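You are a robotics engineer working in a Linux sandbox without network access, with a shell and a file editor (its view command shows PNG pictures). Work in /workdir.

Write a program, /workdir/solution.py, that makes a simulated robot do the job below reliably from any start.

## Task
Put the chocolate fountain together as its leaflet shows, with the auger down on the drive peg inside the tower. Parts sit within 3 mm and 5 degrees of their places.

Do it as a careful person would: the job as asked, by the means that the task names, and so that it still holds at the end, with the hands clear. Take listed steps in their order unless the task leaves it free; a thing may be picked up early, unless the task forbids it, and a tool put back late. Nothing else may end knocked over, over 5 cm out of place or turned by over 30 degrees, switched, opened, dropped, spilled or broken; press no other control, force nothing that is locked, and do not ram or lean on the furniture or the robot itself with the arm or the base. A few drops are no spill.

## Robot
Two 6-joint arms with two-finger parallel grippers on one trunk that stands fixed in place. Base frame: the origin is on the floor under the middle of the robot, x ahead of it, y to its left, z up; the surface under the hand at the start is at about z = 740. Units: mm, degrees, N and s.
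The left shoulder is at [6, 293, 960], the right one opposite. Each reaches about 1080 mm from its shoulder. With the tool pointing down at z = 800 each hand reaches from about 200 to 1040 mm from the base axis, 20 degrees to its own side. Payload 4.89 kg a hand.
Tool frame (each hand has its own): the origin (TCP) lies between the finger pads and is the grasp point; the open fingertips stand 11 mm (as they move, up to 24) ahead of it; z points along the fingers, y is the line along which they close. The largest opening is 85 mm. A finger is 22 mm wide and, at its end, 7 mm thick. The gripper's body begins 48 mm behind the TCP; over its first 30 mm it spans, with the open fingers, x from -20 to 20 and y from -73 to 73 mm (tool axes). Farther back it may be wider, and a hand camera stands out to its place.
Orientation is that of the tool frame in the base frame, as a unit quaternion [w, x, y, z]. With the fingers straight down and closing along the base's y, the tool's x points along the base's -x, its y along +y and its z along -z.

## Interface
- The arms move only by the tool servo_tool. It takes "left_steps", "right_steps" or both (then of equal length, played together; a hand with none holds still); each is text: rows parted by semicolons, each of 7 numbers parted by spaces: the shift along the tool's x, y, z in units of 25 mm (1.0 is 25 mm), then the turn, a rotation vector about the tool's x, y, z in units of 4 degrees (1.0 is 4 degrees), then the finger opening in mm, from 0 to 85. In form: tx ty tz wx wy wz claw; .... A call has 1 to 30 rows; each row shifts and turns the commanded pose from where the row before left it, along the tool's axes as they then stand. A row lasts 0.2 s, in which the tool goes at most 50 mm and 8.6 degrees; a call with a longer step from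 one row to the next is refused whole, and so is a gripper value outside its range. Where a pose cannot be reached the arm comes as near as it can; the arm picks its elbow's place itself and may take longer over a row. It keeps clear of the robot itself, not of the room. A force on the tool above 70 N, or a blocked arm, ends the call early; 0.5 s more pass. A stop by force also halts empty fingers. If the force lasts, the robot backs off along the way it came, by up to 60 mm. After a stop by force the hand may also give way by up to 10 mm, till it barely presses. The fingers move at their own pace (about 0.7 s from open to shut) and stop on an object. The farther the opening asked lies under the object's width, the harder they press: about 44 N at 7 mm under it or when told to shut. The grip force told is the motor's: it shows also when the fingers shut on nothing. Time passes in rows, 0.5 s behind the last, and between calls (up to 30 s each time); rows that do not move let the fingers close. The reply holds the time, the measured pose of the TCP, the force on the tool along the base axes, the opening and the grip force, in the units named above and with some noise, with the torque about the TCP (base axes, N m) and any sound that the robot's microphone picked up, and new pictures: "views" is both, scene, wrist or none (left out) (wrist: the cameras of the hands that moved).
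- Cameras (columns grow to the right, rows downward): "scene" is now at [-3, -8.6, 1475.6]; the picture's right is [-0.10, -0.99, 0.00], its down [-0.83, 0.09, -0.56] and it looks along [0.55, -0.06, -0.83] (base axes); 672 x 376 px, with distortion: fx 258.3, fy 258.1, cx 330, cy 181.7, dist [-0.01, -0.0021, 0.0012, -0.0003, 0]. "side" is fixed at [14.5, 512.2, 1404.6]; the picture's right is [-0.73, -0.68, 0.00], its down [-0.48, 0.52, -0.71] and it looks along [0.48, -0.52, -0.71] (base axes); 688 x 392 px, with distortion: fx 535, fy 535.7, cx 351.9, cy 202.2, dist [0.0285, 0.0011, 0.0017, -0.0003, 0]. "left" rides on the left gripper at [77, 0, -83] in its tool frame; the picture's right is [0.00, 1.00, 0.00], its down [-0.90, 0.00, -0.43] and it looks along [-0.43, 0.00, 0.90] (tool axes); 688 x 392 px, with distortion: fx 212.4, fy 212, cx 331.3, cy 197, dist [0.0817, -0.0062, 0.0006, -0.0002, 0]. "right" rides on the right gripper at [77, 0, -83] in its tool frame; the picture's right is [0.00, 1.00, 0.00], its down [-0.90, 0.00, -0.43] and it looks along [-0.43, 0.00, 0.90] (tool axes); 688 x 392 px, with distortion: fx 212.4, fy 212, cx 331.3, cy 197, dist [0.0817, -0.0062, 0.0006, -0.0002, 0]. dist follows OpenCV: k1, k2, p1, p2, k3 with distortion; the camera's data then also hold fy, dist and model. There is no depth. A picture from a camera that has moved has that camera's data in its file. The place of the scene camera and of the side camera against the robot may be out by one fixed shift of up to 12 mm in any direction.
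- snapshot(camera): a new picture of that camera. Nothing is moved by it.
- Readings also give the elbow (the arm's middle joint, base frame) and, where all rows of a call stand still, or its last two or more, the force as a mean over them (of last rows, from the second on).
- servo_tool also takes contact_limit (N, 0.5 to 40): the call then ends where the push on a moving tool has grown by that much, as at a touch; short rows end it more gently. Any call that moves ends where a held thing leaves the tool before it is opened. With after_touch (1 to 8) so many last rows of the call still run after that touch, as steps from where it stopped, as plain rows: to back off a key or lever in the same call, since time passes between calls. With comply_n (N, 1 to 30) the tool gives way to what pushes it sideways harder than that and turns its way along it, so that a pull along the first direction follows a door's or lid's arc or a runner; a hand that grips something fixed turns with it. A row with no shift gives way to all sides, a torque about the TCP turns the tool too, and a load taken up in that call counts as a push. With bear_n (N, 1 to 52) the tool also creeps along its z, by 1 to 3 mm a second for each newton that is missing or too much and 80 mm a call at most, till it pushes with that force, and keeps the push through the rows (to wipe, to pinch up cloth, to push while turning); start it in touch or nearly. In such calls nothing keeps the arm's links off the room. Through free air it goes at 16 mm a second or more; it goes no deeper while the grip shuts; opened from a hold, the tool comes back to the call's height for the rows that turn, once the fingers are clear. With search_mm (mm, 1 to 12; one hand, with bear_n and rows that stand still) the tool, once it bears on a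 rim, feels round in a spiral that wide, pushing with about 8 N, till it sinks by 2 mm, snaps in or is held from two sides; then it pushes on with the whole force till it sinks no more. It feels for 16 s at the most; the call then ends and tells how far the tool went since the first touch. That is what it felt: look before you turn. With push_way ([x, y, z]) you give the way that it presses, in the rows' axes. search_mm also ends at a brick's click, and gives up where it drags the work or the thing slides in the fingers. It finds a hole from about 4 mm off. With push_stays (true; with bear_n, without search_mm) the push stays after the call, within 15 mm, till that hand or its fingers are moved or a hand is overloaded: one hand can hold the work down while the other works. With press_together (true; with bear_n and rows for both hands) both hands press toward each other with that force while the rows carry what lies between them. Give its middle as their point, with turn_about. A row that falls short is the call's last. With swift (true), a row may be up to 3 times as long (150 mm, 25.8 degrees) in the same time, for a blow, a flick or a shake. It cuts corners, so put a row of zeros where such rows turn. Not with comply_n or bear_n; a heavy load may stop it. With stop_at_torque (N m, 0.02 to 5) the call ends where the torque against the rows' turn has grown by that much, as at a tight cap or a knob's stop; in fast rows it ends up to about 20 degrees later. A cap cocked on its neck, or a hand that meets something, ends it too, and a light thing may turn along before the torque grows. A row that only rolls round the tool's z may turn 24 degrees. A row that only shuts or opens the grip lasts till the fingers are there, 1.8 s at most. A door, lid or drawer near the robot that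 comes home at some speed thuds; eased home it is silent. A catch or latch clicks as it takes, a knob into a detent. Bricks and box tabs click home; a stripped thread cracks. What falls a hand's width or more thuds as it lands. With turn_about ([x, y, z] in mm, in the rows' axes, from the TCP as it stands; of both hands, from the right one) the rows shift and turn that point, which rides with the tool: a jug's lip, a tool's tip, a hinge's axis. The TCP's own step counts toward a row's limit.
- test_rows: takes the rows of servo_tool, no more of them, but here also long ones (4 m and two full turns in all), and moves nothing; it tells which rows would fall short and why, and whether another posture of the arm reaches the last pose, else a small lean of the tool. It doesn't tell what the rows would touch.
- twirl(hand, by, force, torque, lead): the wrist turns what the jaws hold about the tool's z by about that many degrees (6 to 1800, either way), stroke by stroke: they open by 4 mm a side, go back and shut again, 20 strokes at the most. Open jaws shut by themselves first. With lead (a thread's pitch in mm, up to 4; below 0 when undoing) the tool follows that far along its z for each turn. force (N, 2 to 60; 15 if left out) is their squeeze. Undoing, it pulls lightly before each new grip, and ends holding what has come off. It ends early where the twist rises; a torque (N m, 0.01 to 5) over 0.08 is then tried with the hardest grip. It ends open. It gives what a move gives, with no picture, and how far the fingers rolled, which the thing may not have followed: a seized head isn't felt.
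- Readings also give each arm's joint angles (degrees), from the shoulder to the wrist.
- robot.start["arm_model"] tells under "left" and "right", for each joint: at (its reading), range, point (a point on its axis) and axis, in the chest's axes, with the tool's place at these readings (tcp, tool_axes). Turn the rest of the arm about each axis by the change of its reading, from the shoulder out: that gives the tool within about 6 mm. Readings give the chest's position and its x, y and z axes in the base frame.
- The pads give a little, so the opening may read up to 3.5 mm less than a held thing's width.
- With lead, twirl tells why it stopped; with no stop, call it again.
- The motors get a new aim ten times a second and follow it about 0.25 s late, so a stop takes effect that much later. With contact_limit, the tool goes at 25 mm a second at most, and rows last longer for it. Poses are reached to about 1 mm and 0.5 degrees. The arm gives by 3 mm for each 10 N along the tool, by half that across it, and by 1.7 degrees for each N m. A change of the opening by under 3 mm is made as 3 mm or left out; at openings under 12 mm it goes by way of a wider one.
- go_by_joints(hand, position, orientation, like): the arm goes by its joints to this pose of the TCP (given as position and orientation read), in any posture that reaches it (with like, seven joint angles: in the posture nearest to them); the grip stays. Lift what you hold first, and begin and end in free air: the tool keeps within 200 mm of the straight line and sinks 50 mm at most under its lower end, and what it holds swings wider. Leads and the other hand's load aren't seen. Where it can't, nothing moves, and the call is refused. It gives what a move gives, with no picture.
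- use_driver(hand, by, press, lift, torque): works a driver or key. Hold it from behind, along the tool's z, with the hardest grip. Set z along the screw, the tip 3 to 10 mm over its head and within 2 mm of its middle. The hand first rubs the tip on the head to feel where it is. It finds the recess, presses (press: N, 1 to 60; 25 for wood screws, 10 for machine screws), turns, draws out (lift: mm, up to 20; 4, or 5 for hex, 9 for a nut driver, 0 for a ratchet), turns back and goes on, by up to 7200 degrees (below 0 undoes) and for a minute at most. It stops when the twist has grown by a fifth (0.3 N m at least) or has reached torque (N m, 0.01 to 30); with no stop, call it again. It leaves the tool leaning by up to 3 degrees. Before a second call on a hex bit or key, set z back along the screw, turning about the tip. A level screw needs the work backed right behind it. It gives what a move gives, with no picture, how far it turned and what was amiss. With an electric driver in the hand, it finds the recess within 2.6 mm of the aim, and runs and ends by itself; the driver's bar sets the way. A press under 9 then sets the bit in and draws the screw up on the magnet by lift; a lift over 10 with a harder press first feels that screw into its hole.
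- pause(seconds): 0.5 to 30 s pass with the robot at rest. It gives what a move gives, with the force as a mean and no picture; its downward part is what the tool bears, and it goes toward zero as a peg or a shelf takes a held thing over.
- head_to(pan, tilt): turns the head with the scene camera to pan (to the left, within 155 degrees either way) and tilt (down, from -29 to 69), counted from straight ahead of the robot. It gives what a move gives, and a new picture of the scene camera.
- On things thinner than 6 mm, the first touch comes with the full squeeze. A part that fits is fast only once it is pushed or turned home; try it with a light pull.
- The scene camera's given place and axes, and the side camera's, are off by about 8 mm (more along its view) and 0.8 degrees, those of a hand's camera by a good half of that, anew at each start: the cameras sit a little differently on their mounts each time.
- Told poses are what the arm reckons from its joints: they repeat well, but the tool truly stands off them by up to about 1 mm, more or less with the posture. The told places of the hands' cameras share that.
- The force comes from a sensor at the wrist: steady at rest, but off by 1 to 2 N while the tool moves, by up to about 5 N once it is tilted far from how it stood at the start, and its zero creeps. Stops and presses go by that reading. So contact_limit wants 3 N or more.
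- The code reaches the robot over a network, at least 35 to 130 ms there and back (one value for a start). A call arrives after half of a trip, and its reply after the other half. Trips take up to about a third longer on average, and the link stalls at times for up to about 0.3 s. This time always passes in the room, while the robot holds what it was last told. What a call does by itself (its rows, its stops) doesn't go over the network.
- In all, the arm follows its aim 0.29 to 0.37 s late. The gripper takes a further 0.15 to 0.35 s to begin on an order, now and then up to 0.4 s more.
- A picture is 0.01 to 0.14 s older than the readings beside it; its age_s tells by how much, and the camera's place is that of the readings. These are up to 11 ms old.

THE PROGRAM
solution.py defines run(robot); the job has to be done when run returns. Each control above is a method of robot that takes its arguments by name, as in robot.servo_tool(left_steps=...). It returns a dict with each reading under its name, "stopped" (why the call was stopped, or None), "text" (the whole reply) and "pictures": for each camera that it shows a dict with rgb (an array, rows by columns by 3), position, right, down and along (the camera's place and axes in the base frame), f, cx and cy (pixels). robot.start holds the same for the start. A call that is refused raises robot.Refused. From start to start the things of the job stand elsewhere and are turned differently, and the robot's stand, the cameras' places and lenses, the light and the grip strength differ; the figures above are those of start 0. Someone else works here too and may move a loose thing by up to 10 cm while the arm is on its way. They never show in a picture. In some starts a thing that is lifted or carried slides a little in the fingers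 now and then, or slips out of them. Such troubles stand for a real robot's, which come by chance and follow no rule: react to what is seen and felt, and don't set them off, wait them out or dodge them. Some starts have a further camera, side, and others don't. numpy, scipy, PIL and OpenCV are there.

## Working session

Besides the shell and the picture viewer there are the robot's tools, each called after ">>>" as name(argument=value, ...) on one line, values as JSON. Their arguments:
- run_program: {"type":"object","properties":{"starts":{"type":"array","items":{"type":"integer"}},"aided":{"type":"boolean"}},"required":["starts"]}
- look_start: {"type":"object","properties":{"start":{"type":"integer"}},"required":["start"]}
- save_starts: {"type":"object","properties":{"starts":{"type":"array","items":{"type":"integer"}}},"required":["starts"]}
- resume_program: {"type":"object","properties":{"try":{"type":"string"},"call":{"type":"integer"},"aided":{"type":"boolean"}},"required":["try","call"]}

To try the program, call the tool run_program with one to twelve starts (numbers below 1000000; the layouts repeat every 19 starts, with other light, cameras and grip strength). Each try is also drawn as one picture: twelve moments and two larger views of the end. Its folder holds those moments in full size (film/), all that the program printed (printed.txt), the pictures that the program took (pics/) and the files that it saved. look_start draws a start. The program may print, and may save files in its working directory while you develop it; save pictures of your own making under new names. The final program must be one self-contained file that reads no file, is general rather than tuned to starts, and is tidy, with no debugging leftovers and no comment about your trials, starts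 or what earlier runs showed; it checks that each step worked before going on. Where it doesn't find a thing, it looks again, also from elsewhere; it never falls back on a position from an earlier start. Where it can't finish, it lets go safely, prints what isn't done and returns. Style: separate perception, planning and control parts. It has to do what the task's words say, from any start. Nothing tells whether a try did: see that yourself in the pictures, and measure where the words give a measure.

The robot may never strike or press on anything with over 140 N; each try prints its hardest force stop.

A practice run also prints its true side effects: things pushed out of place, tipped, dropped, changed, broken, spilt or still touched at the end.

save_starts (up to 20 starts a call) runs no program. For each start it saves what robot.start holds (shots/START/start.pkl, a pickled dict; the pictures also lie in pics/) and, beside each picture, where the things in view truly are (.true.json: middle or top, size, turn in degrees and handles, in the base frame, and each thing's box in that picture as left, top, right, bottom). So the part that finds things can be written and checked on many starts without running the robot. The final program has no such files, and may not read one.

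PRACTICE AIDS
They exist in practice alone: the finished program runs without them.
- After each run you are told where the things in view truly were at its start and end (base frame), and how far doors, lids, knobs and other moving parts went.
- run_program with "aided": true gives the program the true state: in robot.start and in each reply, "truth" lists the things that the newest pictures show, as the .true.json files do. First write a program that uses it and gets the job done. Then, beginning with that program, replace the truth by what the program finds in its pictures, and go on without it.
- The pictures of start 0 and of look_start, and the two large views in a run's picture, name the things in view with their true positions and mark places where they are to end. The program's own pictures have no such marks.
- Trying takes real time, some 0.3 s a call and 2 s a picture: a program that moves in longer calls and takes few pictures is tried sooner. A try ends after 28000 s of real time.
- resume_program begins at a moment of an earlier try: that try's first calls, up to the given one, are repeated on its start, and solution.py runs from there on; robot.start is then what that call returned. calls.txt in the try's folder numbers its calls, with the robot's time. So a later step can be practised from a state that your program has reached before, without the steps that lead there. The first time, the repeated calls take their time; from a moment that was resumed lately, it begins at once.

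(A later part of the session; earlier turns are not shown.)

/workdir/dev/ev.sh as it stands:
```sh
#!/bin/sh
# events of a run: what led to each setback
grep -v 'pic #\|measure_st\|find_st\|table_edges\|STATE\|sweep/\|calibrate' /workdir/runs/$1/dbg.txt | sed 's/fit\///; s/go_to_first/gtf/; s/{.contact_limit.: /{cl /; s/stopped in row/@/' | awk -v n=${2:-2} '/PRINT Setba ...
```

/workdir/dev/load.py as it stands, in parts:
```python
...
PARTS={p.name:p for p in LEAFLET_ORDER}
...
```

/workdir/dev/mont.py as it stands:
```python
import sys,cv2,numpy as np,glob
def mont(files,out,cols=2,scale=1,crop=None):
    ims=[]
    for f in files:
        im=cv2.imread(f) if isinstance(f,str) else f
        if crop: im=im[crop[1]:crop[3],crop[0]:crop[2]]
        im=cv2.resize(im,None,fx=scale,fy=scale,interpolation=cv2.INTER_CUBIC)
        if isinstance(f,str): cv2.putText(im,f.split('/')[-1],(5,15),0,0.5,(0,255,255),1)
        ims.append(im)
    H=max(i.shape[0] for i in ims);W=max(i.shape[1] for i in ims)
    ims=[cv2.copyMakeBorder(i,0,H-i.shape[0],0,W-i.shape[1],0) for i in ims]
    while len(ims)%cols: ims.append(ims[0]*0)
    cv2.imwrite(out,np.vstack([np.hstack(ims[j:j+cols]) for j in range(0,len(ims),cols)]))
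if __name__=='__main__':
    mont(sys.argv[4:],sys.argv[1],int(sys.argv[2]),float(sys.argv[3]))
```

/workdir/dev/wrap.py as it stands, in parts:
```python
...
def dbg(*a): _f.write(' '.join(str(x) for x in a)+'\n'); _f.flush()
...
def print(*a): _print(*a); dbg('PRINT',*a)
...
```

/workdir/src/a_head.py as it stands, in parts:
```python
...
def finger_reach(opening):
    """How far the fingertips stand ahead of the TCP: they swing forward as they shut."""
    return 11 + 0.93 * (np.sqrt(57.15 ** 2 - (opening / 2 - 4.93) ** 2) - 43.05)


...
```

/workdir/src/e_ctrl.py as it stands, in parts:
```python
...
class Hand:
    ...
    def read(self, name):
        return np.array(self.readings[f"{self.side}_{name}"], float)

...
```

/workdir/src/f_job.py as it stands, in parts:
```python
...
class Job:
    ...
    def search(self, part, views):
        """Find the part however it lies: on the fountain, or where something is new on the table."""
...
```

```bash
cd /workdir; dmesg 2>/dev/null | tail -5; for s in 0 14 16; do echo == $s; tail -2 runs/018_start$s/dbg.txt | cut -c1-200; ls -l --time-style=full-iso runs/018_start$s/dbg.txt; tail -3 runs/018_start$s/printed.txt; done;  for s in 1 2 7 8 9 10 11 12 17; do echo == $s; grep 'SHIFT\|LOOK\|OPTIONS\|PRINT\|DROP\|False' runs/018_start$s/dbg.txt | sed 's/array//g; s/  */ /g' | cut -c1-200; done
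```

```text
== 0
171 t 306.6 look_round/park/rise/follow l  [475.8, -22.7, 1000.0] w 84.8 F [-0.2, 1.2, 0.4]    
172 t 310.7 look_round/park/go_to_first/follow l  [522.2, 542.1, 1079.9] w 84.8 F [0.2, 0.1, 0.2]    
-rw-r--r-- 1 agent agent 11601 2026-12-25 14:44:32.389809231 +0000 runs/018_start0/dbg.txt
Setback: the part slipped out of the fingers.
== 14
175 t 307.5 look_round/park/rise/follow l  [490.0, 131.7, 1000.2] w 85.2 F [-0.6, 0.5, -0.7]    
176 t 311.8 look_round/park/go_to_first/follow l  [520.0, 490.0, 1080.2] w 85.2 F [-0.5, 0.0, -0.2]    
-rw-r--r-- 1 agent agent 12561 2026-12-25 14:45:16.777810853 +0000 runs/018_start14/dbg.txt
Setback: the large tier is not where it was seen.
== 16
190 t 339.2 look_round/park/rise/follow l  [508.4, 145.4, 999.3] w 85.1 F [-0.4, -0.2, -0.8]    
191 t 343.5 look_round/park/go_to_first/follow l  [518.9, 546.2, 1081.9] w 84.7 F [-0.3, -0.5, -0.4]    
-rw-r--r-- 1 agent agent 12285 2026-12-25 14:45:32.581811431 +0000 runs/018_start16/dbg.txt
Setback: the part slipped out of the fingers.
Setback: the part slipped out of the fingers.
== 1
DROP crown d=102 [(([-97., -71., 14.]), 0)]
PRINT Setback: dropped on purpose.
LOOK crown [ 482.41 -129.22 753. ] -> 0.163 (([ 480.66, -128.13, 754.98]), 1) true (([ 482., -128., 754.]), 0) cpu 5
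OPTIONS crown (0, 15, 30) 240 cpu 3
SHIFT crown right grip [ 477.73 -129.82 775.04 30. 10. -17.32] w 54.5 out [ 0. 0. 35.] top 810.0 end [ 597.73 -269.82 775.04 30.02 10.01 -17.32] tilt 0 -> 0
PRINT Setback: the crown is not where it was seen.
LOOK crown [ 634.17 -315.75 750.71] -> 0.136 (([ 630.78, -314.73, 755.25]), 0) true (([ 632., -314., 754.]), 0) cpu 4
PRINT The fountain is put together.
== 2
DROP crown d=82 [(([ 78., -154., 14.]), 180)]
PRINT Setback: dropped on purpose.
LOOK crown [ 658.96 -229.53 750.95] -> 0.086 (([ 657.92, -229.88, 752.04]), 177) true (([ 657., -229., 754.]), 180) cpu 5
LOOK crown [578.79 -75.04 819.74] -> 0.045 (([490.29, -82.61, 846.14]), 52) true (([ 657., -229., 754.]), 180) cpu 7
OPTIONS crown (0, 15, 30) 0 cpu 0
OPTIONS crown [78] 32 cpu 1
OPTIONS crown (0, 15, 30) 36 cpu 1
SHIFT crown right grip [ 651.82 -238.83 771.03 -129.1 49.7 -37.17] w 44 out [ 0. 0. 35.] top 809.0 end [ 636.87 -269.88 770.09 0. -0. -42. ] tilt 177 -> 78
LOOK crown [ 657.92 -269.88 764.22] -> 0.132 (([ 658.7 , -275.07, 766.37]), 82) true (([ 659., -275., 765.]), 81) cpu 4
OPTIONS crown (0, 15, 30) 35 cpu 1
SHIFT crown right grip [ 676.77 -275.86 777.12 -2.53 1.19 26.88] w 54.5 out [ 0. 0. 35.] top 814.0 end [ 655.9 -275.07 779.8 0.01 0.01 -40. ] tilt 82 -> 15
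PRINT The fountain is put together.
== 7
DROP crown d=9 [(([ 219., -131., 14.]), 180)]
PRINT Setback: dropped on purpose.
LOOK crown [ 712.65 -116.44 753.02] -> 0.138 (([ 709.7 , -117.15, 758.25]), 178) true (([ 711., -118., 754.]), 180) cpu 3
OPTIONS crown (0, 15, 30) 0 cpu 0
OPTIONS crown [78] 22 cpu 1
OPTIONS crown (0, 15, 30) 29 cpu 1
SHIFT crown right grip [ 701.8 -118.58 779.98 10.21 8.43 -46.79] w 44 out [ 0. 0. 35.] top 815.0 end [ 618.32 -176.86 768.77 -120. 45.03 -26.01] tilt 178 -> 78
LOOK crown [ 629.7 -157.15 764.46] -> 0.093 (([ 635.93, -157.29, 767.09]), 81) true (([ 636., -157., 765.]), 81) cpu 5
OPTIONS crown (0, 15, 30) 25 cpu 1
SHIFT crown right grip [ 644.17 -145.43 778.86 55.23 -8.84 6.14] w 54.5 out [ 0. 0. 35.] top 815.0 end [ 635.94 -157.27 781.71 60. 34.64 -20. ] tilt 81 -> 30
PRINT The fountain is put together.
== 8
PRINT Setback: the part slipped out of the fingers.
LOOK auger [572.29 -76.2 820.68] -> 0.117 (([ 508.38, -132.12, 840.67]), 84) true (([ 507., -132., 839.]), 84) cpu 9
OPTIONS auger (0,) 278 cpu 1
SHIFT auger right grip [ 465.52 -183.36 857.13 34.17 40.23 -4.01] w 14 out [-11.05 -11.09 31.3 ] top 954.0 end [ 558.37 -446.36 875.5 30. -27.5 47.63] tilt 84 -> 0
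PRINT Setback: the part slipped out of the fingers.
LOOK small tier [ 709.33 -352.69 756.01] -> 0.116 (([ 708.38, -353.26, 760.62]), 1) true (([ 707., -353., 758.]), 0) cpu 5
RESULT feel_seated large tier False
PRINT Setback: the large tier is no longer on its seat.
LOOK large tier [572.29 -76.2 820.68] -> 0.076 (([572.34, -75.59, 865.39]), 1) true (([572., -76., 861.]), 0) cpu 7
RESULT feel_seated large tier False
OPTIONS large tier (0, 20, 35, 50) 685 cpu 2
SHIFT large tier right grip [565.89 -78.12 896.92 23.11 15.59 -37.47] w 52.5 out [-23.71 -7.11 24.75] top 1012.0 end [526.62 161.11 793.28 30.01 20.01 -34.64] tilt 1 -> 0
PRINT Setback: the part slipped out of the fingers.
LOOK large tier [572.29 -76.2 820.68] -> 0.105 (([566.29, -3.98, 861.93]), 112) true (([567., -3., 861.]), 112) cpu 7
OPTIONS large tier (0, 20, 35, 50) 62 cpu 0
SHIFT large tier right grip [637.75 -18.67 883.09 121.92 7.19 16.7 ] w 5.0 out [18.59 16.34 24.75] top 957.0 end [450.76 122.22 809.99 -27.01 -61. -35.21] tilt 112 -> 50
PRINT Setback: the part slipped out of the fingers.
LOOK large tier [520.81 157.14 759.65] -> 0.096 (([519.23, 157.89, 763.58]), 0) true (([518., 157., 761.]), 0) cpu 5
== 9
PRINT Setback: the part slipped out of the fingers.
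LOOK tower [576.69 -2.88 819.74] -> 0.064 (([579.6 , -5.16, 979.7 ]), 148) true (([606., -24., 883.]), 18) cpu 9
LOOK tower [614.93 394.32 772.74] -> 0.070 (([620.82, 412.05, 753.63]), 91) true (([606., -24., 883.]), 18) cpu 8
LOOK tower [679.52 393.45 774.29] -> 0.059 (([637.27, 411.73, 753.47]), 90) true (([606., -24., 883.]), 18) cpu 6
LOOK tower [918.23 434.1 790.4 ] -> 0.000 None true (([606., -24., 883.]), 18) cpu 0
OPTIONS tower (0,) 0 cpu 1
OPTIONS tower [90.0] 0 cpu 1
PRINT Setback: there is no room to stand the tower up.
LOOK tower [576.69 -2.88 819.74] -> 0.067 (([605.01, -25.33, 882.58]), 19) true (([606., -24., 883.]), 18) cpu 9
LOOK tower [636.23 396.38 770.91] -> 0.066 (([628.86, 366.69, 754.9 ]), 91) true (([606., -24., 883.]), 18) cpu 6
LOOK tower [689.34 388.65 779.32] -> 0.061 (([650.97, 366.23, 753.73]), 89) true (([606., -24., 883.]), 18) cpu 5
LOOK tower [565.72 390.15 776.62] -> 0.043 (([576.7 , 413.31, 752.52]), 92) true (([606., -24., 883.]), 18) cpu 5
OPTIONS tower (0,) 644 cpu 3
SHIFT tower left grip [593.68 -14.87 941.69 -42.73 0.92 0.99] w 37.5 out [12.79 -9.02 31.3 ] top 1013.0 end [ 747.16 -121.62 868.68 59.96 -17.31 10.01] tilt 19 -> 0
PRINT Setback: the part slipped out of the fingers.
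LOOK large tier [557.95 223.13 760.03] -> 0.089 (([557.24, 225.06, 761.94]), 1) true (([557., 226., 761.]), 0) cpu 5
LOOK large tier [576.69 -2.88 819.74] -> 0.068 (([476.55, 19. , 787.78]), 110) true (([557., 226., 761.]), 0) cpu 7
DROP large tier d=82 [(([ 0., 398., 28.]), 6)]
PRINT Setback: dropped on purpose.
LOOK large tier [576.69 -2.88 819.74] -> 0.066 (([475.21, 16.66, 783.86]), 109) true (([577., 395., 768.]), 6) cpu 7
LOOK large tier [577.03 383.23 774.21] -> 0.095 (([576.85, 394.17, 769.21]), 7) true (([577., 395., 768.]), 6) cpu 5
== 10
DROP small tier d=2 [(([ 23., -70., 118.]), 91)]
PRINT Setback: dropped on purpose.
LOOK small tier [493.32 18.12 819.79] -> 0.130 (([515.27, -52.96, 859.21]), 91) true (([516., -52., 858.]), 91) cpu 7
OPTIONS small tier (0, 20, 35, 50) 71 cpu 1
SHIFT small tier right grip [522.49 -78.98 867.88 105.51 35.06 9.73] w 46 out [ 5.55 -20.01 28.18] top 936.0 end [ 507.19 -188.3 784.56 150.01 -27.49 -47.64] tilt 91 -> 0
PRINT Setback: the small tier is not where it was seen.
LOOK small tier [ 572.85 -179.13 756.24] -> 0.106 (([ 571.49, -179.55, 759.48]), 1) true (([ 572., -179., 758.]), 0) cpu 5
== 11
DROP small tier d=83 [(([ 148., -241., 18.]), 180)]
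PRINT Setback: dropped on purpose.
LOOK small tier [ 706.32 -222.63 754.47] -> 0.116 (([ 705.1 , -221.81, 759.46]), 180) true (([ 705., -223., 758.]), 180) cpu 5
OPTIONS small tier (0, 20, 35, 50) 14 cpu 1
SHIFT small tier right grip [ 695.09 -274.92 786.39 -13.73 19.25 -56.46] w 5.0 out [ 0. 0. 35.] top 858.0 end [ 752.21 -184.19 793.28 57.01 -70.43 0.01] tilt 180 -> 50
== 12
PRINT Setback: the large tier is not where it was seen.
LOOK large tier [459.57 106.97 759.01] -> 0.095 (([458.55, 107.4 , 762.71]), 0) true (([458., 108., 761.]), 0) cpu 8
DROP small tier d=93 [(([-130., -336., 18.]), 0)]
PRINT Setback: dropped on purpose.
LOOK small tier [505.04 -79.64 819.75] -> 0.059 (([378.02, -47.64, 765.74]), 125) true (([ 375., -416., 758.]), 0) cpu 7
LOOK small tier [ 376.71 -417.84 754.96] -> 0.098 (([ 374.85, -417.25, 759.69]), 0) true (([ 375., -416., 758.]), 0) cpu 5
== 17
PRINT Setback: the part slipped out of the fingers.
LOOK small tier [576.49 -10.61 820.22] -> 0.062 (([472.84, 77.49, 768.01]), 120) true (([ 532., -222., 758.]), 0) cpu 9
LOOK small tier [ 534.28 -223.38 756.13] -> 0.113 (([ 531.54, -222.69, 760.15]), 1) true (([ 532., -222., 758.]), 0) cpu 6
PRINT Setback: the part slipped out of the fingers.
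LOOK small tier [576.49 -10.61 820.22] -> 0.055 (([469.46, 2.5 , 781.57]), 108) true (([ 533., -220., 758.]), 0) cpu 7
LOOK small tier [ 534.09 -222.3 755.94] -> 0.113 (([ 532.11, -221.53, 759.63]), 1) true (([ 533., -220., 758.]), 0) cpu 5
DROP crown d=94 [(([ 255., -212., 14.]), 180)]
PRINT Setback: dropped on purpose.
LOOK crown [ 833.35 -223.67 751.91] -> 0.115 (([ 830.14, -223.92, 756.13]), 174) true (([ 831., -223., 754.]), 180) cpu 4
OPTIONS crown (0, 15, 30) 0 cpu 0
OPTIONS crown [78] 32 cpu 1
OPTIONS crown (0, 15, 30) 9 cpu 1
SHIFT crown right grip [ 823.98 -226.32 778.33 21.26 15.89 -40.85] w 44 out [ 0. 0. 35.] top 814.0 end [ 770.43 -252.54 768.99 150. -26.01 -45.03] tilt 174 -> 78
LOOK crown [ 790.14 -263.92 764.67] -> 0.155 (([ 785.35, -272.75, 768. ]), 81) true (([ 786., -273., 765.]), 81) cpu 4
OPTIONS crown (0, 15, 30) 9 cpu 1
SHIFT crown right grip [ 795.4 -283.4 779.52 -33.33 17.88 0.14] w 54.5 out [ 0. 0. 35.] top 815.0 end [ 785.37 -272.77 781.95 -29.99 -19.99 -34.65] tilt 81 -> 30
PRINT Setback: the part slipped out of the fingers.
LOOK crown [ 777.13 -200.28 764.7 ] -> 0.117 (([ 774.85, -199.47, 767.25]), 82) true (([ 775., -199., 765.]), 81) cpu 4
OPTIONS crown (0, 15, 30) 56 cpu 1
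SHIFT crown right grip [ 773.44 -217.58 777.87 85.56 27.24 -2.12] w 54.5 out [ 0. 0. 35.] top 814.0 end [ 754.85 -191.37 773.64 90.01 -55. -0.01] tilt 82 -> 0
PRINT The fountain is put together.
```

```bash
cd /workdir; dev/ev.sh 018_start9 3 | head -5; echo; sed -n '/^SHIFT tower/,/RESULT/p' runs/018_start9/dbg.txt | grep -v 'pic #\|park' | sed 's/{.contact_limit.: /{cl /; s/stopped in row/@/' | cut -c1-170; echo; grep -B5 'RESULT feel_seated large' runs/018_start8/dbg.txt | grep -v park | sed 's/{.contact_limit.: /{cl /; s/stopped in row/@/' | cut -c1-170;  grep 'STATE' runs/018_start8/dbg.txt | cut -c1-50
```

```text
104 t 176.1 clasp/clasp/grip r  [758.8, -162.8, 862.9] w 37.6 F [-0.1, -0.5, 0.1]    
105 t 178.4 take/draw_out/feel r {cl 14} [758.8, -163.1, 898.1] w 37.2 F [-0.5, -0.1, -2.3] [0.02, -0.06, 0.01]   
106 t 184.3 _bring/bring_over/go/follow r  [576.5, 0.4, 1096.6] w 27.2 F [-0.5, 0.0, -0.7]   @ 26 (right hand): the held thing left the tool 
PRINT Setback: the part slipped out of the fingers.
LOOK tower [918.23 434.1  790.4 ] -> 0.000 None true (array([606., -24., 883.]), 18) cpu 0

SHIFT tower left grip [593.68 -14.87 941.69 -42.73   0.92   0.99] w 37.5 out [12.79 -9.02 31.3 ] top 1013.0 end [ 747.16 -121.62  868.68   59.96  -17.31   10.01] tilt 19 
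281 t 598.4 w/shift/go/follow l  [592.3, -15.9, 999.0] w 52.4 F [-0.2, 0.8, 0.5]    
282 t 601.5 w/shift/approach/feel l {cl 5.0} [593.3, -15.4, 941.5] w 52.4 F [-0.4, 0.4, 0.7] [-0.05, -0.07, 0.0]   
283 t 603.5 clasp/clasp/grip l  [593.5, -14.9, 941.8] w 37.6 F [-0.8, 1.1, 3.1]    
284 t 605.6 w/shift/draw_out/feel l {cl 14} [605.9, -23.5, 971.5] w 37.2 F [-0.3, 0.6, -1.3] [-0.07, -0.03, -0.01]   
285 t 612.5 w/stand_up/w/shift l  [747.7, -121.9, 924.7] w 37.2 F [-0.7, 0.5, -1.3]    
286 t 613.9 w/stand_up/w/shift l  [748.0, -122.4, 881.2] w 37.2 F [-1.2, 0.4, -1.3]    
287 t 615.8 stand_up/w/shift/feel l {cl 3} [747.3, -121.6, 869.1] w 37.2 F [-0.9, 0.5, 0.3] [-0.09, -0.13, 0.05]  @ 7 (left hand): the force on the tool changed  
288 t 617.6 shift/let_go/grip l  [747.3, -121.6, 869.1] w 52.0 F [-0.5, 0.4, 0.2]    
292 t 629.7 fit/check_seated/go_to_first/follow r  [576.6, -0.4, 1015.8] w 85.2 F [-0.7, 0.0, -0.3]    
293 t 632.3 w/feel_seated/grip r  [576.5, -0.5, 1015.8] w 0.0 F [-0.8, -0.3, -0.3]    
294 t 634.4 check_seated/w/feel_seated/feel r {cl 4} [577.7, -0.6, 981.0] w 0.0 F [-0.8, 0.1, -0.2] [-0.01, -0.1, 0.03]   
295 t 637.4 check_seated/w/feel_seated/feel r {cl 4} [577.6, -0.3, 965.6] w 0.0 F [-0.8, -0.1, 0.1] [0.04, -0.08, 0.05]  @ 12 (right hand): the force on the tool change 
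296 t 639.1 w/feel_seated/grip r  [577.5, -0.3, 965.6] w 10.0 F [-0.7, -0.1, -0.3]    
RESULT feel_seated auger True

215 t 422.8 fit/w/feel_seated/feel l {cl 4} [572.4, -76.0, 919.2] w 50.0 F [0.1, -0.1, 0.8] [0.02, 0.02, -0.01]   
216 t 425.6 fit/w/feel_seated/feel l {cl 4} [572.8, -76.4, 903.8] w 50.0 F [0.0, -0.4, 1.3] [0.05, 0.02, 0.0]  @ 11 (left hand): the force on the tool changed 
217 t 427.1 w/feel_seated/grip l  [572.8, -76.4, 903.9] w 60.1 F [-0.1, -0.3, 0.6]    
RESULT feel_seated large tier True
--
283 t 557.3 check_seated/w/feel_seated/feel r {cl 4} [571.5, -77.7, 918.9] w 49.1 F [0.7, -0.2, -0.1] [0.03, 0.1, 0.01]   
284 t 559.8 check_seated/w/feel_seated/feel r {cl 4} [571.1, -77.3, 905.0] w 49.1 F [0.5, -0.6, -0.6] [0.08, 0.07, 0.0]  @ 10 (right hand): the force on the tool change 
285 t 561.5 w/feel_seated/grip r  [571.0, -77.4, 905.1] w 59.2 F [0.8, -0.5, -0.8]    
RESULT feel_seated large tier False
--
340 t 661.0 check_seated/w/feel_seated/feel r {cl 4} [571.2, -78.0, 918.5] w 49.1 F [0.8, -0.6, -0.2] [0.08, 0.1, 0.02]   
341 t 663.4 check_seated/w/feel_seated/feel r {cl 4} [571.4, -77.7, 904.7] w 49.1 F [0.6, 0.4, 0.0] [-0.02, 0.09, 0.02]  @ 9 (right hand): the force on the tool changed 
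342 t 665.1 w/feel_seated/grip r  [571.5, -77.8, 905.9] w 59.2 F [0.9, -0.1, 0.1]    
RESULT feel_seated large tier False
--
507 t 1005.5 fit/w/feel_seated/feel l {cl 4} [572.5, -76.9, 919.2] w 50.0 F [-0.1, -0.3, 1.1] [0.05, -0.02, -0.01]   
508 t 1008.4 fit/w/feel_seated/feel l {cl 4} [572.8, -76.6, 903.3] w 50.0 F [-0.4, -0.7, 1.2] [0.03, -0.08, -0.01]  @ 12 (left hand): the force on the tool changed 
509 t 1010.3 w/feel_seated/grip l  [572.8, -76.6, 903.3] w 60.1 F [-0.7, -0.5, 0.7]    
RESULT feel_seated large tier True
--
514 t 1025.7 check_seated/w/feel_seated/feel r {cl 4} [571.2, -77.7, 918.6] w 50.0 F [0.9, -0.4, -0.3] [0.05, 0.12, 0.01]   
515 t 1028.4 check_seated/w/feel_seated/feel r {cl 4} [571.2, -77.5, 902.7] w 50.0 F [1.1, 0.0, 0.5] [0.06, 0.12, 0.0]  @ 10 (right hand): the force on the tool change 
516 t 1030.5 w/feel_seated/grip r  [571.2, -77.5, 902.7] w 60.1 F [0.5, 0.1, -0.1]    
RESULT feel_seated large tier True
STATE [572.29 -76.2  740.68] 392.2936706542969 -67
STATE [572.29 -76.2  740.68] 392.2936706542969 -67
STATE [572.29 -76.2  740.68] 392.2936706542969 -67
STATE [572.29 -76.2  740.68] 392.2936706542969 -67
STATE [572.29 -76.2  740.68] 392.2936706542969 -67
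STATE [572.29 -76.2  740.68] 392.2936706542969 -67
```

```bash
cd /workdir; cat > /tmp/t7.py <<'E'
exec(open('/workdir/dev/load.py').read())
import re,collections
D=collections.defaultdict(list)
for d in sorted(glob.glob('/workdir/runs/01[78]_*')):
    z=None;tab=None
    for l in open(d+'/dbg.txt'):
        if l.startswith('STATE'): tab=float(l.split('[')[1].split(']')[0].split()[2])
        if 'feel_seated/feel' in l: z=float(re.search(r'\[[-\d.]+, [-\d.]+, ([\d.]+)\] w',l).group(1))
        if l.startswith('RESULT'):
            p=PARTS[' '.join(l.split()[2:-1])]; D[p.name].append(round(z-(tab+p.seat+p.height+finger_reach(p.top_opening)),1))
for k,v in D.items(): print(k,np.sort(v))
E
python /tmp/t7.py; sed -n '/^296 t/,/RESULT feel_seated tower/p' runs/018_start9/dbg.txt | grep -v 'pic #\|park' | sed 's/{.contact_limit.: /{cl /; s/stopped in row/@/' | cut -c1-170; grep -h -i 'thud\|sound\|heard' runs/018_start9/calls.txt | head
```

```text
auger [-6.6 -0.7 -0.7 -0.5 -0.3 -0.2 -0.1 -0.1 -0.1 -0.   0.   0.   0.   0.1  0.2  0.2  0.2  0.6]
tower [-0.4 -0.4 -0.2 -0.2  0.1  0.2  0.2  0.3  0.3  0.3  0.3  0.4  0.4  0.5  0.6  0.7  0.9  0.9  1.   1.4  1.5  1.5]
large tier [-0.8 -0.5 -0.5 -0.4 -0.2 -0.2 -0.1 -0.1  0.   0.   0.1  0.1  0.2  0.2  0.3  0.3  0.4  0.4  0.4  0.4  0.5  0.5  0.6  0.7  0.8  1.2  1.5]
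small tier [-0.9 -0.7 -0.5 -0.4 -0.4 -0.3 -0.1 -0.1  0.2  0.3  0.3  0.3  0.3  0.5  0.7  0.8  1.   1.   1.1  1.2]
crown [-0.1 -0.   0.1  0.1  0.5  0.6  0.9  1.1  1.4]
296 t 639.1 w/feel_seated/grip r  [577.5, -0.3, 965.6] w 10.0 F [-0.7, -0.1, -0.3]    
RESULT feel_seated auger True
299 t 647.5 take/look_down/go_to_first/follow r  [783.5, -56.4, 929.0] w 68.0 F [-1.1, -0.5, -0.8]    
    find_standing (tower) -> (0.79,[ 743.51 -126.83  739.74])
    measure_standing (tower,[ 743.51 -126.83  739.74]) -> ([ 744.15 -126.35  739.21],1.00)
302 t 651.4 fit/take/go/follow r  [745.7, -124.0, 929.8] w 68.0 F [-0.6, 0.5, -0.6]    
303 t 652.4 fit/take/approach/feel r {cl 5.0} [744.3, -123.6, 929.8] w 68.0 F [-0.5, 0.4, -1.3] [-0.03, -0.06, 0.0]   
    measure_standing (tower,[ 744.15 -126.35  739.74]) -> ([ 744.18 -126.97  738.06],1.00)
306 t 657.2 fit/take/approach/feel r {cl 5.0} [743.9, -125.4, 864.7] w 68.0 F [-0.7, 0.1, -0.2] [0.02, -0.11, 0.04]   
307 t 658.6 fit/take/approach/settle r  [745.0, -124.4, 863.7] w 68.0 F [-0.6, 0.0, -0.2]    
308 t 660.8 clasp/clasp/grip r  [745.0, -124.5, 863.7] w 37.6 F [-1.1, 0.0, -0.5]    
309 t 663.2 fit/take/draw_out/feel r {cl 14} [744.6, -124.8, 898.9] w 37.6 F [-0.6, -0.3, -2.8] [0.07, -0.08, 0.01]   
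310 t 668.8 _bring/bring_over/go/follow r  [578.2, -0.1, 1098.0] w 37.6 F [-0.3, -0.2, -2.4]    
    measure_standing (bowl,[576.69  -2.88 739.74]) -> ([577.17  -2.76 742.16],1.00)
313 t 671.5 fit/_bring/bring_over/settle r  [577.4, -0.0, 1097.7] w 37.6 F [-0.8, 0.2, -2.3]    
314 t 678.3 _jfit/fit/lower/feel r {cl 5.0} [577.8, 0.0, 947.6] w 37.6 F [-1.2, -0.2, -1.7] [0.06, -0.19, 0.03]   
315 t 680.0 _jfit/fit/lower/feel r {cl 5.0} [578.1, 0.0, 931.6] w 37.6 F [-0.3, -0.3, 0.4] [0.08, -0.08, 0.04]  @ 4 (right hand): the force on the tool changed 
316 t 682.0 fit/let_go/grip r  [578.1, 0.0, 931.6] w 60.1 F [-0.4, -0.4, 0.1]    
317 t 684.0 fit/w/feel_seated/follow r  [577.6, 0.1, 1001.9] w 60.1 F [-1.0, -0.1, -1.2]    
318 t 685.7 w/feel_seated/grip r  [577.5, 0.1, 1002.0] w 24.1 F [-0.9, -0.1, -1.3]    
319 t 687.3 fit/w/feel_seated/feel r {cl 4} [577.3, -1.0, 982.3] w 24.1 F [-0.5, 0.1, -0.3] [-0.02, -0.07, 0.03]   
320 t 690.0 fit/w/feel_seated/feel r {cl 4} [577.2, -1.3, 967.9] w 24.1 F [-0.6, -0.6, 0.2] [0.09, -0.07, 0.05]  @ 11 (right hand): the force on the tool change 
321 t 691.8 w/feel_seated/grip r  [577.2, -1.3, 967.9] w 34.1 F [-0.7, -0.2, -0.1]    
RESULT feel_seated tower True
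```

```bash
cd /workdir; sed -n '104,112p' runs/018_start9/calls.txt | cut -c1-200; printf 'def run(robot):\n    print(robot.pause(seconds=3)["text"][-300:])\n' > solution.py
```

```text
104 176.1 s servo_tool
105 178.4 s servo_tool
106 184.3 s servo_tool
107 185.7 s servo_tool
108 188.9 s servo_tool
109 191.9 s servo_tool
110 193.1 s servo_tool
111 193.2 s snapshot
112 195.1 s servo_tool
```

>>> resume_program(try="018_start9", call=110)

```text
start 9: the program ran to its end; ended at 197 s after 1 calls; force stops 0; side effects: none; picture: runs/019_start9/film.png
truly, at the start (base frame, mm): chocolate fountain base middle [577.0, -2.0, 787.0], turned -15.0 degrees; white auger middle [755.0, 14.0, 807.0], turned 152.0 degrees; fountain tower middle [758.0, -164.0, 808.0], turned -45.0 degrees; large fountain tier middle [557.0, 227.0, 761.0], turned -30.0 degrees; small fountain tier middle [482.0, -264.0, 758.0], turned 49.0 degrees; fountain crown middle [608.0, -212.0, 754.0], turned -123.0 degrees; drying peg middle [705.0, 170.0, 754.0], turned -90.0 degrees; brass thumb nut middle [585.0, 420.0, 756.0], turned 90.0 degrees; coil spring middle [675.0, 420.0, 765.0], turned -90.0 degrees; piston rod middle [675.0, 480.0, 838.0], turned -90.0 degrees; white parts board middle [630.0, 450.0, 765.0], turned -90.0 degrees
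truly, at the end (base frame, mm): chocolate fountain base middle [577.0, -2.0, 787.0], turned -15.0 degrees; white auger middle [573.0, 1.0, 876.0], turned 104.0 degrees; fountain tower middle [606.0, -24.0, 883.0], turned -56.0 degrees; large fountain tier middle [557.0, 227.0, 761.0], turned -30.0 degrees; small fountain tier middle [482.0, -264.0, 758.0], turned 49.0 degrees; fountain crown middle [608.0, -212.0, 754.0], turned -123.0 degrees; brass thumb nut middle [585.0, 420.0, 756.0], turned 90.0 degrees; drying peg middle [705.0, 170.0, 754.0], turned -90.0 degrees; piston rod middle [675.0, 480.0, 838.0], turned -90.0 degrees
: [-0.03, -0.03, 0.01]
right_grip_width: 85.2
right_gripper_force: 0.0
right_joint angles: [-11.9, -6.1, 0.0, 105.1, 99.1, 90.1, -12.2]
right_elbow: [17.1, -404.2, 1383.0]
chest position: [-0.0, -0.2, 959.9]
chest axes: [[1.0, 0.0, 0.0], [0.0, 1.0, 0.0], [0.0, 0.0, 1.0]]
head pan, tilt: [-7.1, 48.7]
```

>>> resume_program(try="018_start9", call=290)

```text
start 9: the program ran to its end; ended at 626 s after 1 calls; force stops 0; side effects: none; picture: runs/020_start9/film.png
truly, at the start (base frame, mm): chocolate fountain base middle [577.0, -2.0, 787.0], turned -15.0 degrees; white auger middle [755.0, 14.0, 807.0], turned 152.0 degrees; fountain tower middle [758.0, -164.0, 808.0], turned -45.0 degrees; large fountain tier middle [557.0, 227.0, 761.0], turned -30.0 degrees; small fountain tier middle [482.0, -264.0, 758.0], turned 49.0 degrees; fountain crown middle [608.0, -212.0, 754.0], turned -123.0 degrees; drying peg middle [705.0, 170.0, 754.0], turned -90.0 degrees; brass thumb nut middle [585.0, 420.0, 756.0], turned 90.0 degrees; coil spring middle [675.0, 420.0, 765.0], turned -90.0 degrees; piston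 rod middle [675.0, 480.0, 838.0], turned -90.0 degrees; white parts board middle [630.0, 450.0, 765.0], turned -90.0 degrees
truly, at the end (base frame, mm): chocolate fountain base middle [577.0, -2.0, 787.0], turned -15.0 degrees; white auger middle [577.0, -2.0, 875.0], turned 104.0 degrees; fountain tower middle [744.0, -126.0, 808.0], turned 47.0 degrees; large fountain tier middle [557.0, 227.0, 761.0], turned -30.0 degrees; small fountain tier middle [482.0, -264.0, 758.0], turned 49.0 degrees; fountain crown middle [608.0, -212.0, 754.0], turned -123.0 degrees; fountain leaflet middle [972.0, -74.0, 873.0], turned -81.0 degrees; drying peg middle [705.0, 170.0, 754.0], turned -90.0 degrees
e: [-0.06, -0.13, 0.0]
right_grip_width: 85.2
right_gripper_force: 0.0
right_joint angles: [-12.0, -6.2, 0.0, 105.3, 99.3, 89.9, -12.0]
right_elbow: [17.0, -403.8, 1383.0]
chest position: [-0.0, -0.2, 959.9]
chest axes: [[1.0, 0.0, 0.0], [0.0, 1.0, 0.0], [0.0, 0.0, 1.0]]
head pan, tilt: [-7.1, 48.7]
```

```bash
cd /workdir; grep -B3 -A2 '^DROP' runs/018_start9/dbg.txt | cut -c1-150; grep -n 'RESULT\|clasp/grip\|PRINT' runs/018_start9/dbg.txt | cut -c1-100 | tail -12
```

```text
417 t 892.1 _jrun/_jfit/fit/_bring l  [574.5, 30.2, 1024.6] w 77.2 F [-0.2, 0.4, 0.1]    
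418 t 895.7 _jrun/_jfit/fit/_bring r {'seconds': 3} [521.8, -381.4, 1078.3] w 85.2 F [-0.1, 0.6, -0.6] [-0.06, -0.01, 0.03]   []
    pic #104
DROP large tier d=82 [(array([  0., 398.,  28.]), 6)]
PRINT Setback: dropped on purpose.
420 t 899.6 withdraw/park/go_to_first/follow l  [521.9, 527.7, 1078.1] w 85.2 F [-0.5, 0.7, 0.6]    
258:283 t 603.5 clasp/clasp/grip l  [593.5, -14.9, 941.8] w 37.6 F [-0.8, 1.1, 3.1]    
274:RESULT feel_seated auger True
285:308 t 660.8 clasp/clasp/grip r  [745.0, -124.5, 863.7] w 37.6 F [-1.1, 0.0, -0.5]    
301:RESULT feel_seated tower True
311:332 t 713.8 clasp/clasp/grip l  [557.6, 225.7, 788.7] w 52.0 F [-0.2, 0.2, 1.1]    
313:PRINT Setback: the part slipped out of the fingers.
376:RESULT feel_seated tower True
386:414 t 884.1 clasp/clasp/grip l  [557.7, 224.3, 789.1] w 52.0 F [0.0, 0.9, 0.8]    
393:PRINT Setback: dropped on purpose.
455:RESULT feel_seated tower True
466:500 t 1060.5 clasp/clasp/grip l  [577.4, 392.4, 796.1] w 52.4 F [-1.4, -2.3, 16.8]    
485:RESULT feel_seated large tier True
```

>>> resume_program(try="018_start9", call=324)

```text
start 9: the program ran to its end; ended at 703 s after 1 calls; force stops 0; side effects: none; picture: runs/021_start9/film.png
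truly, at the start (base frame, mm): chocolate fountain base middle [577.0, -2.0, 787.0], turned -15.0 degrees; white auger middle [755.0, 14.0, 807.0], turned 152.0 degrees; fountain tower middle [758.0, -164.0, 808.0], turned -45.0 degrees; large fountain tier middle [557.0, 227.0, 761.0], turned -30.0 degrees; small fountain tier middle [482.0, -264.0, 758.0], turned 49.0 degrees; fountain crown middle [608.0, -212.0, 754.0], turned -123.0 degrees; drying peg middle [705.0, 170.0, 754.0], turned -90.0 degrees; brass thumb nut middle [585.0, 420.0, 756.0], turned 90.0 degrees; coil spring middle [675.0, 420.0, 765.0], turned -90.0 degrees; piston rod middle [675.0, 480.0, 838.0], turned -90.0 degrees; white parts board middle [630.0, 450.0, 765.0], turned -90.0 degrees
truly, at the end (base frame, mm): chocolate fountain base middle [577.0, -2.0, 787.0], turned -15.0 degrees; white auger middle [577.0, -2.0, 875.0], turned 104.0 degrees; fountain tower middle [577.0, -1.0, 876.0], turned 62.0 degrees; large fountain tier middle [557.0, 227.0, 761.0], turned -30.0 degrees; small fountain tier middle [482.0, -264.0, 758.0], turned 49.0 degrees; fountain crown middle [608.0, -212.0, 754.0], turned -123.0 degrees; drying peg middle [705.0, 170.0, 754.0], turned -90.0 degrees; coil spring middle [675.0, 420.0, 765.0], turned -90.0 degrees; brass thumb nut middle [585.0, 420.0, 756.0], turned 90.0 degrees; piston rod middle [675.0, 480.0, 838.0], turned -90.0 degrees; white parts board middle [630.0, 450.0, 765.0], turned -90.0 degrees; brass thumb nut middle [585.0, 480.0, 756.0], turned 90.0 degrees
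: [-0.05, -0.12, 0.01]
right_grip_width: 85.2
right_gripper_force: 0.0
right_joint angles: [-11.9, -6.0, 0.0, 105.1, 98.9, 90.1, -12.0]
right_elbow: [18.0, -403.8, 1383.0]
chest position: [-0.0, -0.2, 959.9]
chest axes: [[1.0, 0.0, 0.0], [0.0, 1.0, 0.0], [0.0, 0.0, 1.0]]
head pan, tilt: [-7.1, 48.7]
```

>>> resume_program(try="018_start9", call=413)

```text
start 9: the program ran to its end; ended at 886 s after 1 calls; force stops 0; side effects: ftn tower was dropped, not set down; ftn low was dropped, not set down; picture: runs/022_start9/film.png
truly, at the start (base frame, mm): chocolate fountain base middle [577.0, -2.0, 787.0], turned -15.0 degrees; white auger middle [755.0, 14.0, 807.0], turned 152.0 degrees; fountain tower middle [758.0, -164.0, 808.0], turned -45.0 degrees; large fountain tier middle [557.0, 227.0, 761.0], turned -30.0 degrees; small fountain tier middle [482.0, -264.0, 758.0], turned 49.0 degrees; fountain crown middle [608.0, -212.0, 754.0], turned -123.0 degrees; drying peg middle [705.0, 170.0, 754.0], turned -90.0 degrees; brass thumb nut middle [585.0, 420.0, 756.0], turned 90.0 degrees; coil spring middle [675.0, 420.0, 765.0], turned -90.0 degrees; piston rod middle [675.0, 480.0, 838.0], turned -90.0 degrees; white parts board middle [630.0, 450.0, 765.0], turned -90.0 degrees
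truly, at the end (base frame, mm): chocolate fountain base middle [577.0, -2.0, 787.0], turned -15.0 degrees; white auger middle [577.0, -2.0, 875.0], turned 104.0 degrees; fountain tower middle [577.0, -1.0, 876.0], turned 62.0 degrees; large fountain tier middle [556.0, 236.0, 761.0], turned -33.0 degrees; small fountain tier middle [482.0, -264.0, 758.0], turned 49.0 degrees; fountain crown middle [608.0, -212.0, 754.0], turned -123.0 degrees; drying peg middle [705.0, 170.0, 754.0], turned -90.0 degrees; brass thumb nut middle [585.0, 420.0, 756.0], turned 90.0 degrees; coil spring middle [675.0, 420.0, 765.0], turned -90.0 degrees; white parts board middle [630.0, 450.0, 765.0], turned -90.0 degrees; brass thumb nut middle [585.0, 480.0, 756.0], turned 90.0 degrees; piston rod middle [675.0, 480.0, 838.0], turned -90.0 degrees; glaze depositor middle [605.0, 660.0, 842.0], turned -90.0 degrees
: [-0.06, -0.09, 0.04]
right_grip_width: 84.8
right_gripper_force: 0.0
right_joint angles: [-12.2, -5.9, 0.0, 105.2, 99.3, 89.7, -12.3]
right_elbow: [18.9, -404.0, 1383.0]
chest position: [-0.0, -0.2, 959.9]
chest axes: [[1.0, 0.0, 0.0], [0.0, 1.0, 0.0], [0.0, 0.0, 1.0]]
head pan, tilt: [-7.1, 48.7]
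```

>>> resume_program(try="018_start9", call=420)

```text
start 9: the program ran to its end; ended at 903 s after 1 calls; force stops 0; side effects: ftn tower was dropped, not set down; ftn low was dropped, not set down; picture: runs/023_start9/film.png
truly, at the start (base frame, mm): chocolate fountain base middle [577.0, -2.0, 787.0], turned -15.0 degrees; white auger middle [755.0, 14.0, 807.0], turned 152.0 degrees; fountain tower middle [758.0, -164.0, 808.0], turned -45.0 degrees; large fountain tier middle [557.0, 227.0, 761.0], turned -30.0 degrees; small fountain tier middle [482.0, -264.0, 758.0], turned 49.0 degrees; fountain crown middle [608.0, -212.0, 754.0], turned -123.0 degrees; drying peg middle [705.0, 170.0, 754.0], turned -90.0 degrees; brass thumb nut middle [585.0, 420.0, 756.0], turned 90.0 degrees; coil spring middle [675.0, 420.0, 765.0], turned -90.0 degrees; piston rod middle [675.0, 480.0, 838.0], turned -90.0 degrees; white parts board middle [630.0, 450.0, 765.0], turned -90.0 degrees
truly, at the end (base frame, mm): chocolate fountain base middle [577.0, -2.0, 787.0], turned -15.0 degrees; white auger middle [577.0, -2.0, 875.0], turned 104.0 degrees; fountain tower middle [577.0, -1.0, 876.0], turned 62.0 degrees; large fountain tier middle [556.0, 244.0, 761.0], turned -33.0 degrees; small fountain tier middle [482.0, -264.0, 758.0], turned 49.0 degrees; fountain crown middle [608.0, -212.0, 754.0], turned -123.0 degrees; piston rod middle [675.0, 480.0, 838.0], turned -90.0 degrees; glaze depositor middle [605.0, 660.0, 842.0], turned -90.0 degrees; brass thumb nut middle [585.0, 480.0, 756.0], turned 90.0 degrees; brass thumb nut middle [585.0, 420.0, 756.0], turned 90.0 degrees; white parts board middle [630.0, 450.0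, 765.0], turned -90.0 degrees; coil spring middle [675.0, 420.0, 765.0], turned -90.0 degrees
: [-0.02, -0.04, 0.03]
right_grip_width: 84.8
right_gripper_force: 0.0
right_joint angles: [-12.2, -5.9, 0.0, 105.2, 99.3, 89.7, -12.3]
right_elbow: [18.9, -404.0, 1383.0]
chest position: [-0.0, -0.2, 959.9]
chest axes: [[1.0, 0.0, 0.0], [0.0, 1.0, 0.0], [0.0, 0.0, 1.0]]
head pan, tilt: [-7.1, 48.7]
```

```bash
cd /workdir; sed -n '/^332 t/,/^414 t/p' runs/018_start9/dbg.txt | grep -v 'pic #\|find_st\|measure_st\|sweep\|look_round' | sed 's/{.contact_limit.: /{cl /; s/stopped in row/@/' | cut -c1-170
```

```text
332 t 713.8 clasp/clasp/grip l  [557.6, 225.7, 788.7] w 52.0 F [-0.2, 0.2, 1.1]    
333 t 715.6 fit/take/draw_out/feel l {cl 14} [557.1, 225.9, 816.0] w 31.6 F [-0.8, 0.6, 0.6] [-0.09, -0.12, 0.0]  @ 7 (left hand): the held thing left the tool;  
PRINT Setback: the part slipped out of the fingers.
334 t 718.6 withdraw/park/rise/follow l  [556.7, 226.0, 999.8] w 0.0 F [-0.6, 0.4, 0.6]    
335 t 721.3 withdraw/park/go_to_first/follow l  [520.5, 527.2, 1079.4] w 85.2 F [-0.7, 0.6, 0.7]    
336 t 722.7 withdraw/park/go_to_first/follow r  [520.2, -380.6, 1078.6] w 85.2 F [-0.8, 0.4, -0.7]    
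352 t 744.7 survey/park/go_to_first/follow l  [518.5, 527.2, 1079.1] w 85.2 F [-0.9, 0.7, 0.9]    
368 t 765.5 survey/park/go_to_first/follow r  [522.0, -380.4, 1079.8] w 85.2 F [-0.7, 0.5, -0.8]    
    table_edges ([576.69  -2.88 739.74]) -> (441.69,-572.88)
LOOK large tier [557.95 223.13 760.03] -> 0.089 (array([557.24, 225.06, 761.94]), 1) true (array([557., 226., 761.]), 0) cpu 5
LOOK large tier [576.69  -2.88 819.74] -> 0.068 (array([476.55,  19.  , 787.78]), 110) true (array([557., 226., 761.]), 0) cpu 7
STATE [576.69  -2.88 739.74] 441.6902160644531 -572.8844604492188 {'small tier': (array([ 484.69, -264.88,  757.74]), 0), 'crown': (array([ 608.69, -212.88,  753.74]), 0)
399 t 853.6 fit/check_seated/go_to_first/follow r  [576.6, -0.2, 1018.6] w 85.2 F [-0.7, -0.1, -0.1]    
400 t 855.9 w/feel_seated/grip r  [576.9, -0.2, 1018.7] w 24.4 F [-0.9, -0.3, -0.1]    
401 t 858.3 check_seated/w/feel_seated/feel r {cl 4} [576.6, -0.7, 982.8] w 24.4 F [-0.7, 0.5, 0.0] [-0.05, -0.1, 0.06]   
402 t 861.1 check_seated/w/feel_seated/feel r {cl 4} [576.6, -0.7, 967.7] w 24.4 F [-0.9, 0.1, 0.6] [0.01, -0.13, 0.01]  @ 11 (right hand): the force on the tool change 
403 t 862.8 w/feel_seated/grip r  [576.6, -0.7, 967.7] w 34.5 F [-0.7, 0.2, -0.1]    
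404 t 864.4 feel_seated/park/rise/follow r  [576.5, -1.1, 998.6] w 34.5 F [-0.7, 0.3, -0.9]    
405 t 867.6 feel_seated/park/go_to_first/follow r  [521.6, -381.6, 1078.4] w 85.2 F [-0.6, 0.5, -0.7]    
RESULT feel_seated tower True
406 t 870.7 take/look_down/go_to_first/follow l  [634.4, 224.7, 930.2] w 85.2 F [0.1, 0.6, 1.1]    
409 t 873.5 fit/take/go/follow l  [558.0, 223.8, 930.8] w 85.2 F [0.3, 0.6, 0.4]    
410 t 878.1 fit/take/approach/feel l {cl 5.0} [557.9, 224.4, 836.1] w 85.2 F [-0.6, 0.1, 0.3] [-0.01, -0.08, 0.01]   
413 t 882.2 fit/take/approach/feel l {cl 5.0} [557.8, 224.2, 789.0] w 85.2 F [-0.1, 0.5, 0.8] [-0.07, -0.01, 0.01]   
414 t 884.1 clasp/clasp/grip l  [557.7, 224.3, 789.1] w 52.0 F [0.0, 0.9, 0.8]    
```

>>> resume_program(try="018_start9", call=338)

```text
start 9: the program ran to its end; ended at 731 s after 1 calls; force stops 0; side effects: ftn tower was dropped, not set down; ftn low was dropped, not set down; picture: runs/024_start9/film.png
truly, at the start (base frame, mm): chocolate fountain base middle [577.0, -2.0, 787.0], turned -15.0 degrees; white auger middle [755.0, 14.0, 807.0], turned 152.0 degrees; fountain tower middle [758.0, -164.0, 808.0], turned -45.0 degrees; large fountain tier middle [557.0, 227.0, 761.0], turned -30.0 degrees; small fountain tier middle [482.0, -264.0, 758.0], turned 49.0 degrees; fountain crown middle [608.0, -212.0, 754.0], turned -123.0 degrees; drying peg middle [705.0, 170.0, 754.0], turned -90.0 degrees; brass thumb nut middle [585.0, 420.0, 756.0], turned 90.0 degrees; coil spring middle [675.0, 420.0, 765.0], turned -90.0 degrees; piston rod middle [675.0, 480.0, 838.0], turned -90.0 degrees; white parts board middle [630.0, 450.0, 765.0], turned -90.0 degrees
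truly, at the end (base frame, mm): chocolate fountain base middle [577.0, -2.0, 787.0], turned -15.0 degrees; white auger middle [577.0, -2.0, 875.0], turned 104.0 degrees; fountain tower middle [577.0, -1.0, 876.0], turned 62.0 degrees; large fountain tier middle [556.0, 236.0, 761.0], turned -33.0 degrees; small fountain tier middle [482.0, -264.0, 758.0], turned 49.0 degrees; fountain crown middle [608.0, -212.0, 754.0], turned -123.0 degrees; brass thumb nut middle [585.0, 420.0, 756.0], turned 90.0 degrees; drying peg middle [705.0, 170.0, 754.0], turned -90.0 degrees; piston rod middle [675.0, 480.0, 838.0], turned -90.0 degrees
e: [-0.11, -0.1, 0.01]
right_grip_width: 85.2
right_gripper_force: 0.0
right_joint angles: [-11.9, -6.0, 0.0, 105.1, 98.9, 90.1, -12.0]
right_elbow: [18.1, -404.2, 1383.0]
chest position: [-0.0, -0.2, 959.9]
chest axes: [[1.0, 0.0, 0.0], [0.0, 1.0, 0.0], [0.0, 0.0, 1.0]]
head pan, tilt: [-7.1, 48.7]
```

```bash
cd /workdir; for r in runs/01[0-8]_*; do awk -v r=$(basename $r) '/clasp\/grip/{c=$0} /PRINT Setback: the part slipped/{split(c,a,"[][]"); split(p,b,"[][]"); split(c,t1," "); split(p,t2," "); split(a[2],u,", "); split(b[2],v,", "); split(a[3],w," "); printf "%s w%s dt %.1f dz %.0f dxy %.0f %s\n",r,w[2],t2[3]-t1[3],v[3]-u[3],sqrt((v[1]-u[1])^2+(v[2]-u[2])^2),t2[4]} /^DROP/{print r,"   ",substr($0,1,70)} {p=$0}' $r/dbg.txt; done 2>/dev/null | cut -c1-110 | awk '!/DROP/ || !/^01[46]/'; ls runs/018_start9
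```

```text
013_start104 w13.6 dt 4.0 dz 167 dxy 90 fit/bring_over/go/follow
013_start105 w52.5 dt 3.1 dz 216 dxy 1 fit/bring_over/go/follow
013_start108 w46.3 dt 1.6 dz 79 dxy 1 fit/bring_over/go/follow
013_start108 w46.0 dt 2.1 dz 134 dxy 0 fit/bring_over/go/follow
013_start110 w26.8 dt 9.7 dz 101 dxy 269 fit/stand_up/shift/feel
013_start110 w45.5 dt 2.9 dz 214 dxy 1 fit/bring_over/go/follow
013_start110 w45.5 dt 4.2 dz 234 dxy 72 fit/bring_over/go/follow
013_start110 w45.5 dt 4.3 dz 237 dxy 90 fit/bring_over/go/follow
014_start0 w37.6 dt 1.9 dz 113 dxy 0 fit/_bring/follow
016_start0 w37.6 dt 2.5 dz 172 dxy 1 _bring/bring_over/go/follow
016_start0 w37.2 dt 2.4 dz 149 dxy 0 _bring/bring_over/go/follow
016_start0 w54.5 dt 1.9 dz 107 dxy 1 fit/_bring/follow
016_start3 w13.6 dt 2.4 dz 145 dxy 1 _bring/bring_over/go/follow
016_start3 w37.5 dt 2.0 dz 107 dxy 1 _bring/bring_over/go/follow
017_start13 w51.5 dt 4.5 dz 117 dxy 1 fit/bring_over/go/follow
017_start13 w46.5 dt 5.0 dz 157 dxy 1 fit/bring_over/go/follow
017_start13 w46.5 dt 2.5 dz 35 dxy 0 fit/take/draw_out/feel
017_start13 w53.5 dt 3.4 dz 36 dxy 0 fit/bring_over/go/follow
017_start4 w13.6 dt 4.5 dz 156 dxy 1 fit/bring_over/go/follow
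017_start4 w52.1 dt 5.2 dz 205 dxy 0 fit/bring_over/go/follow
018_start0 w37.6 dt 7.1 dz 234 dxy 145 _bring/bring_over/go/follow
018_start1     DROP crown d=102 [(array([-97., -71.,  14.]), 0)]
018_start10     DROP small tier d=2 [(array([ 23., -70., 118.]), 91)]
018_start11     DROP small tier d=83 [(array([ 148., -241.,   18.]), 180)]
018_start12     DROP small tier d=93 [(array([-130., -336.,   18.]), 0)]
018_start16 w14.1 dt 3.8 dz 98 dxy 0 _bring/bring_over/go/follow
018_start16 w14.1 dt 4.4 dz 154 dxy 1 _bring/bring_over/go/follow
018_start17 w46.3 dt 4.4 dz 151 dxy 1 _bring/bring_over/go/follow
018_start17 w46.1 dt 4.0 dz 101 dxy 0 _bring/bring_over/go/follow
018_start17     DROP crown d=94 [(array([ 255., -212.,   14.]), 180)]
018_start17 w55.2 dt 7.4 dz 234 dxy 171 _bring/bring_over/go/follow
018_start2     DROP crown d=82 [(array([  78., -154.,   14.]), 180)]
018_start7     DROP crown d=9 [(array([ 219., -131.,   14.]), 180)]
018_start8 w14.1 dt 6.8 dz 150 dxy 169 _bring/bring_over/go/follow
018_start8 w46.4 dt 4.8 dz 187 dxy 0 _jfit/fit/_bring/follow
018_start8 w51.7 dt 6.1 dz 68 dxy 117 w/stand_up/w/shift
018_start8 w52.1 dt 4.0 dz 101 dxy 0 _bring/bring_over/go/follow
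018_start9 w37.6 dt 8.2 dz 234 dxy 245 _bring/bring_over/go/follow
018_start9 w52.0 dt 1.8 dz 27 dxy 1 fit/take/draw_out/feel
018_start9     DROP large tier d=82 [(array([  0., 398.,  28.]), 6)]
calls.txt
dbg.txt
film
film.png
log.pkl
pics
printed.txt
solution.py
state102.pkl
state115.pkl
state123.pkl
state26.pkl
state41.pkl
state53.pkl
state63.pkl
state79.pkl
state94.pkl
```

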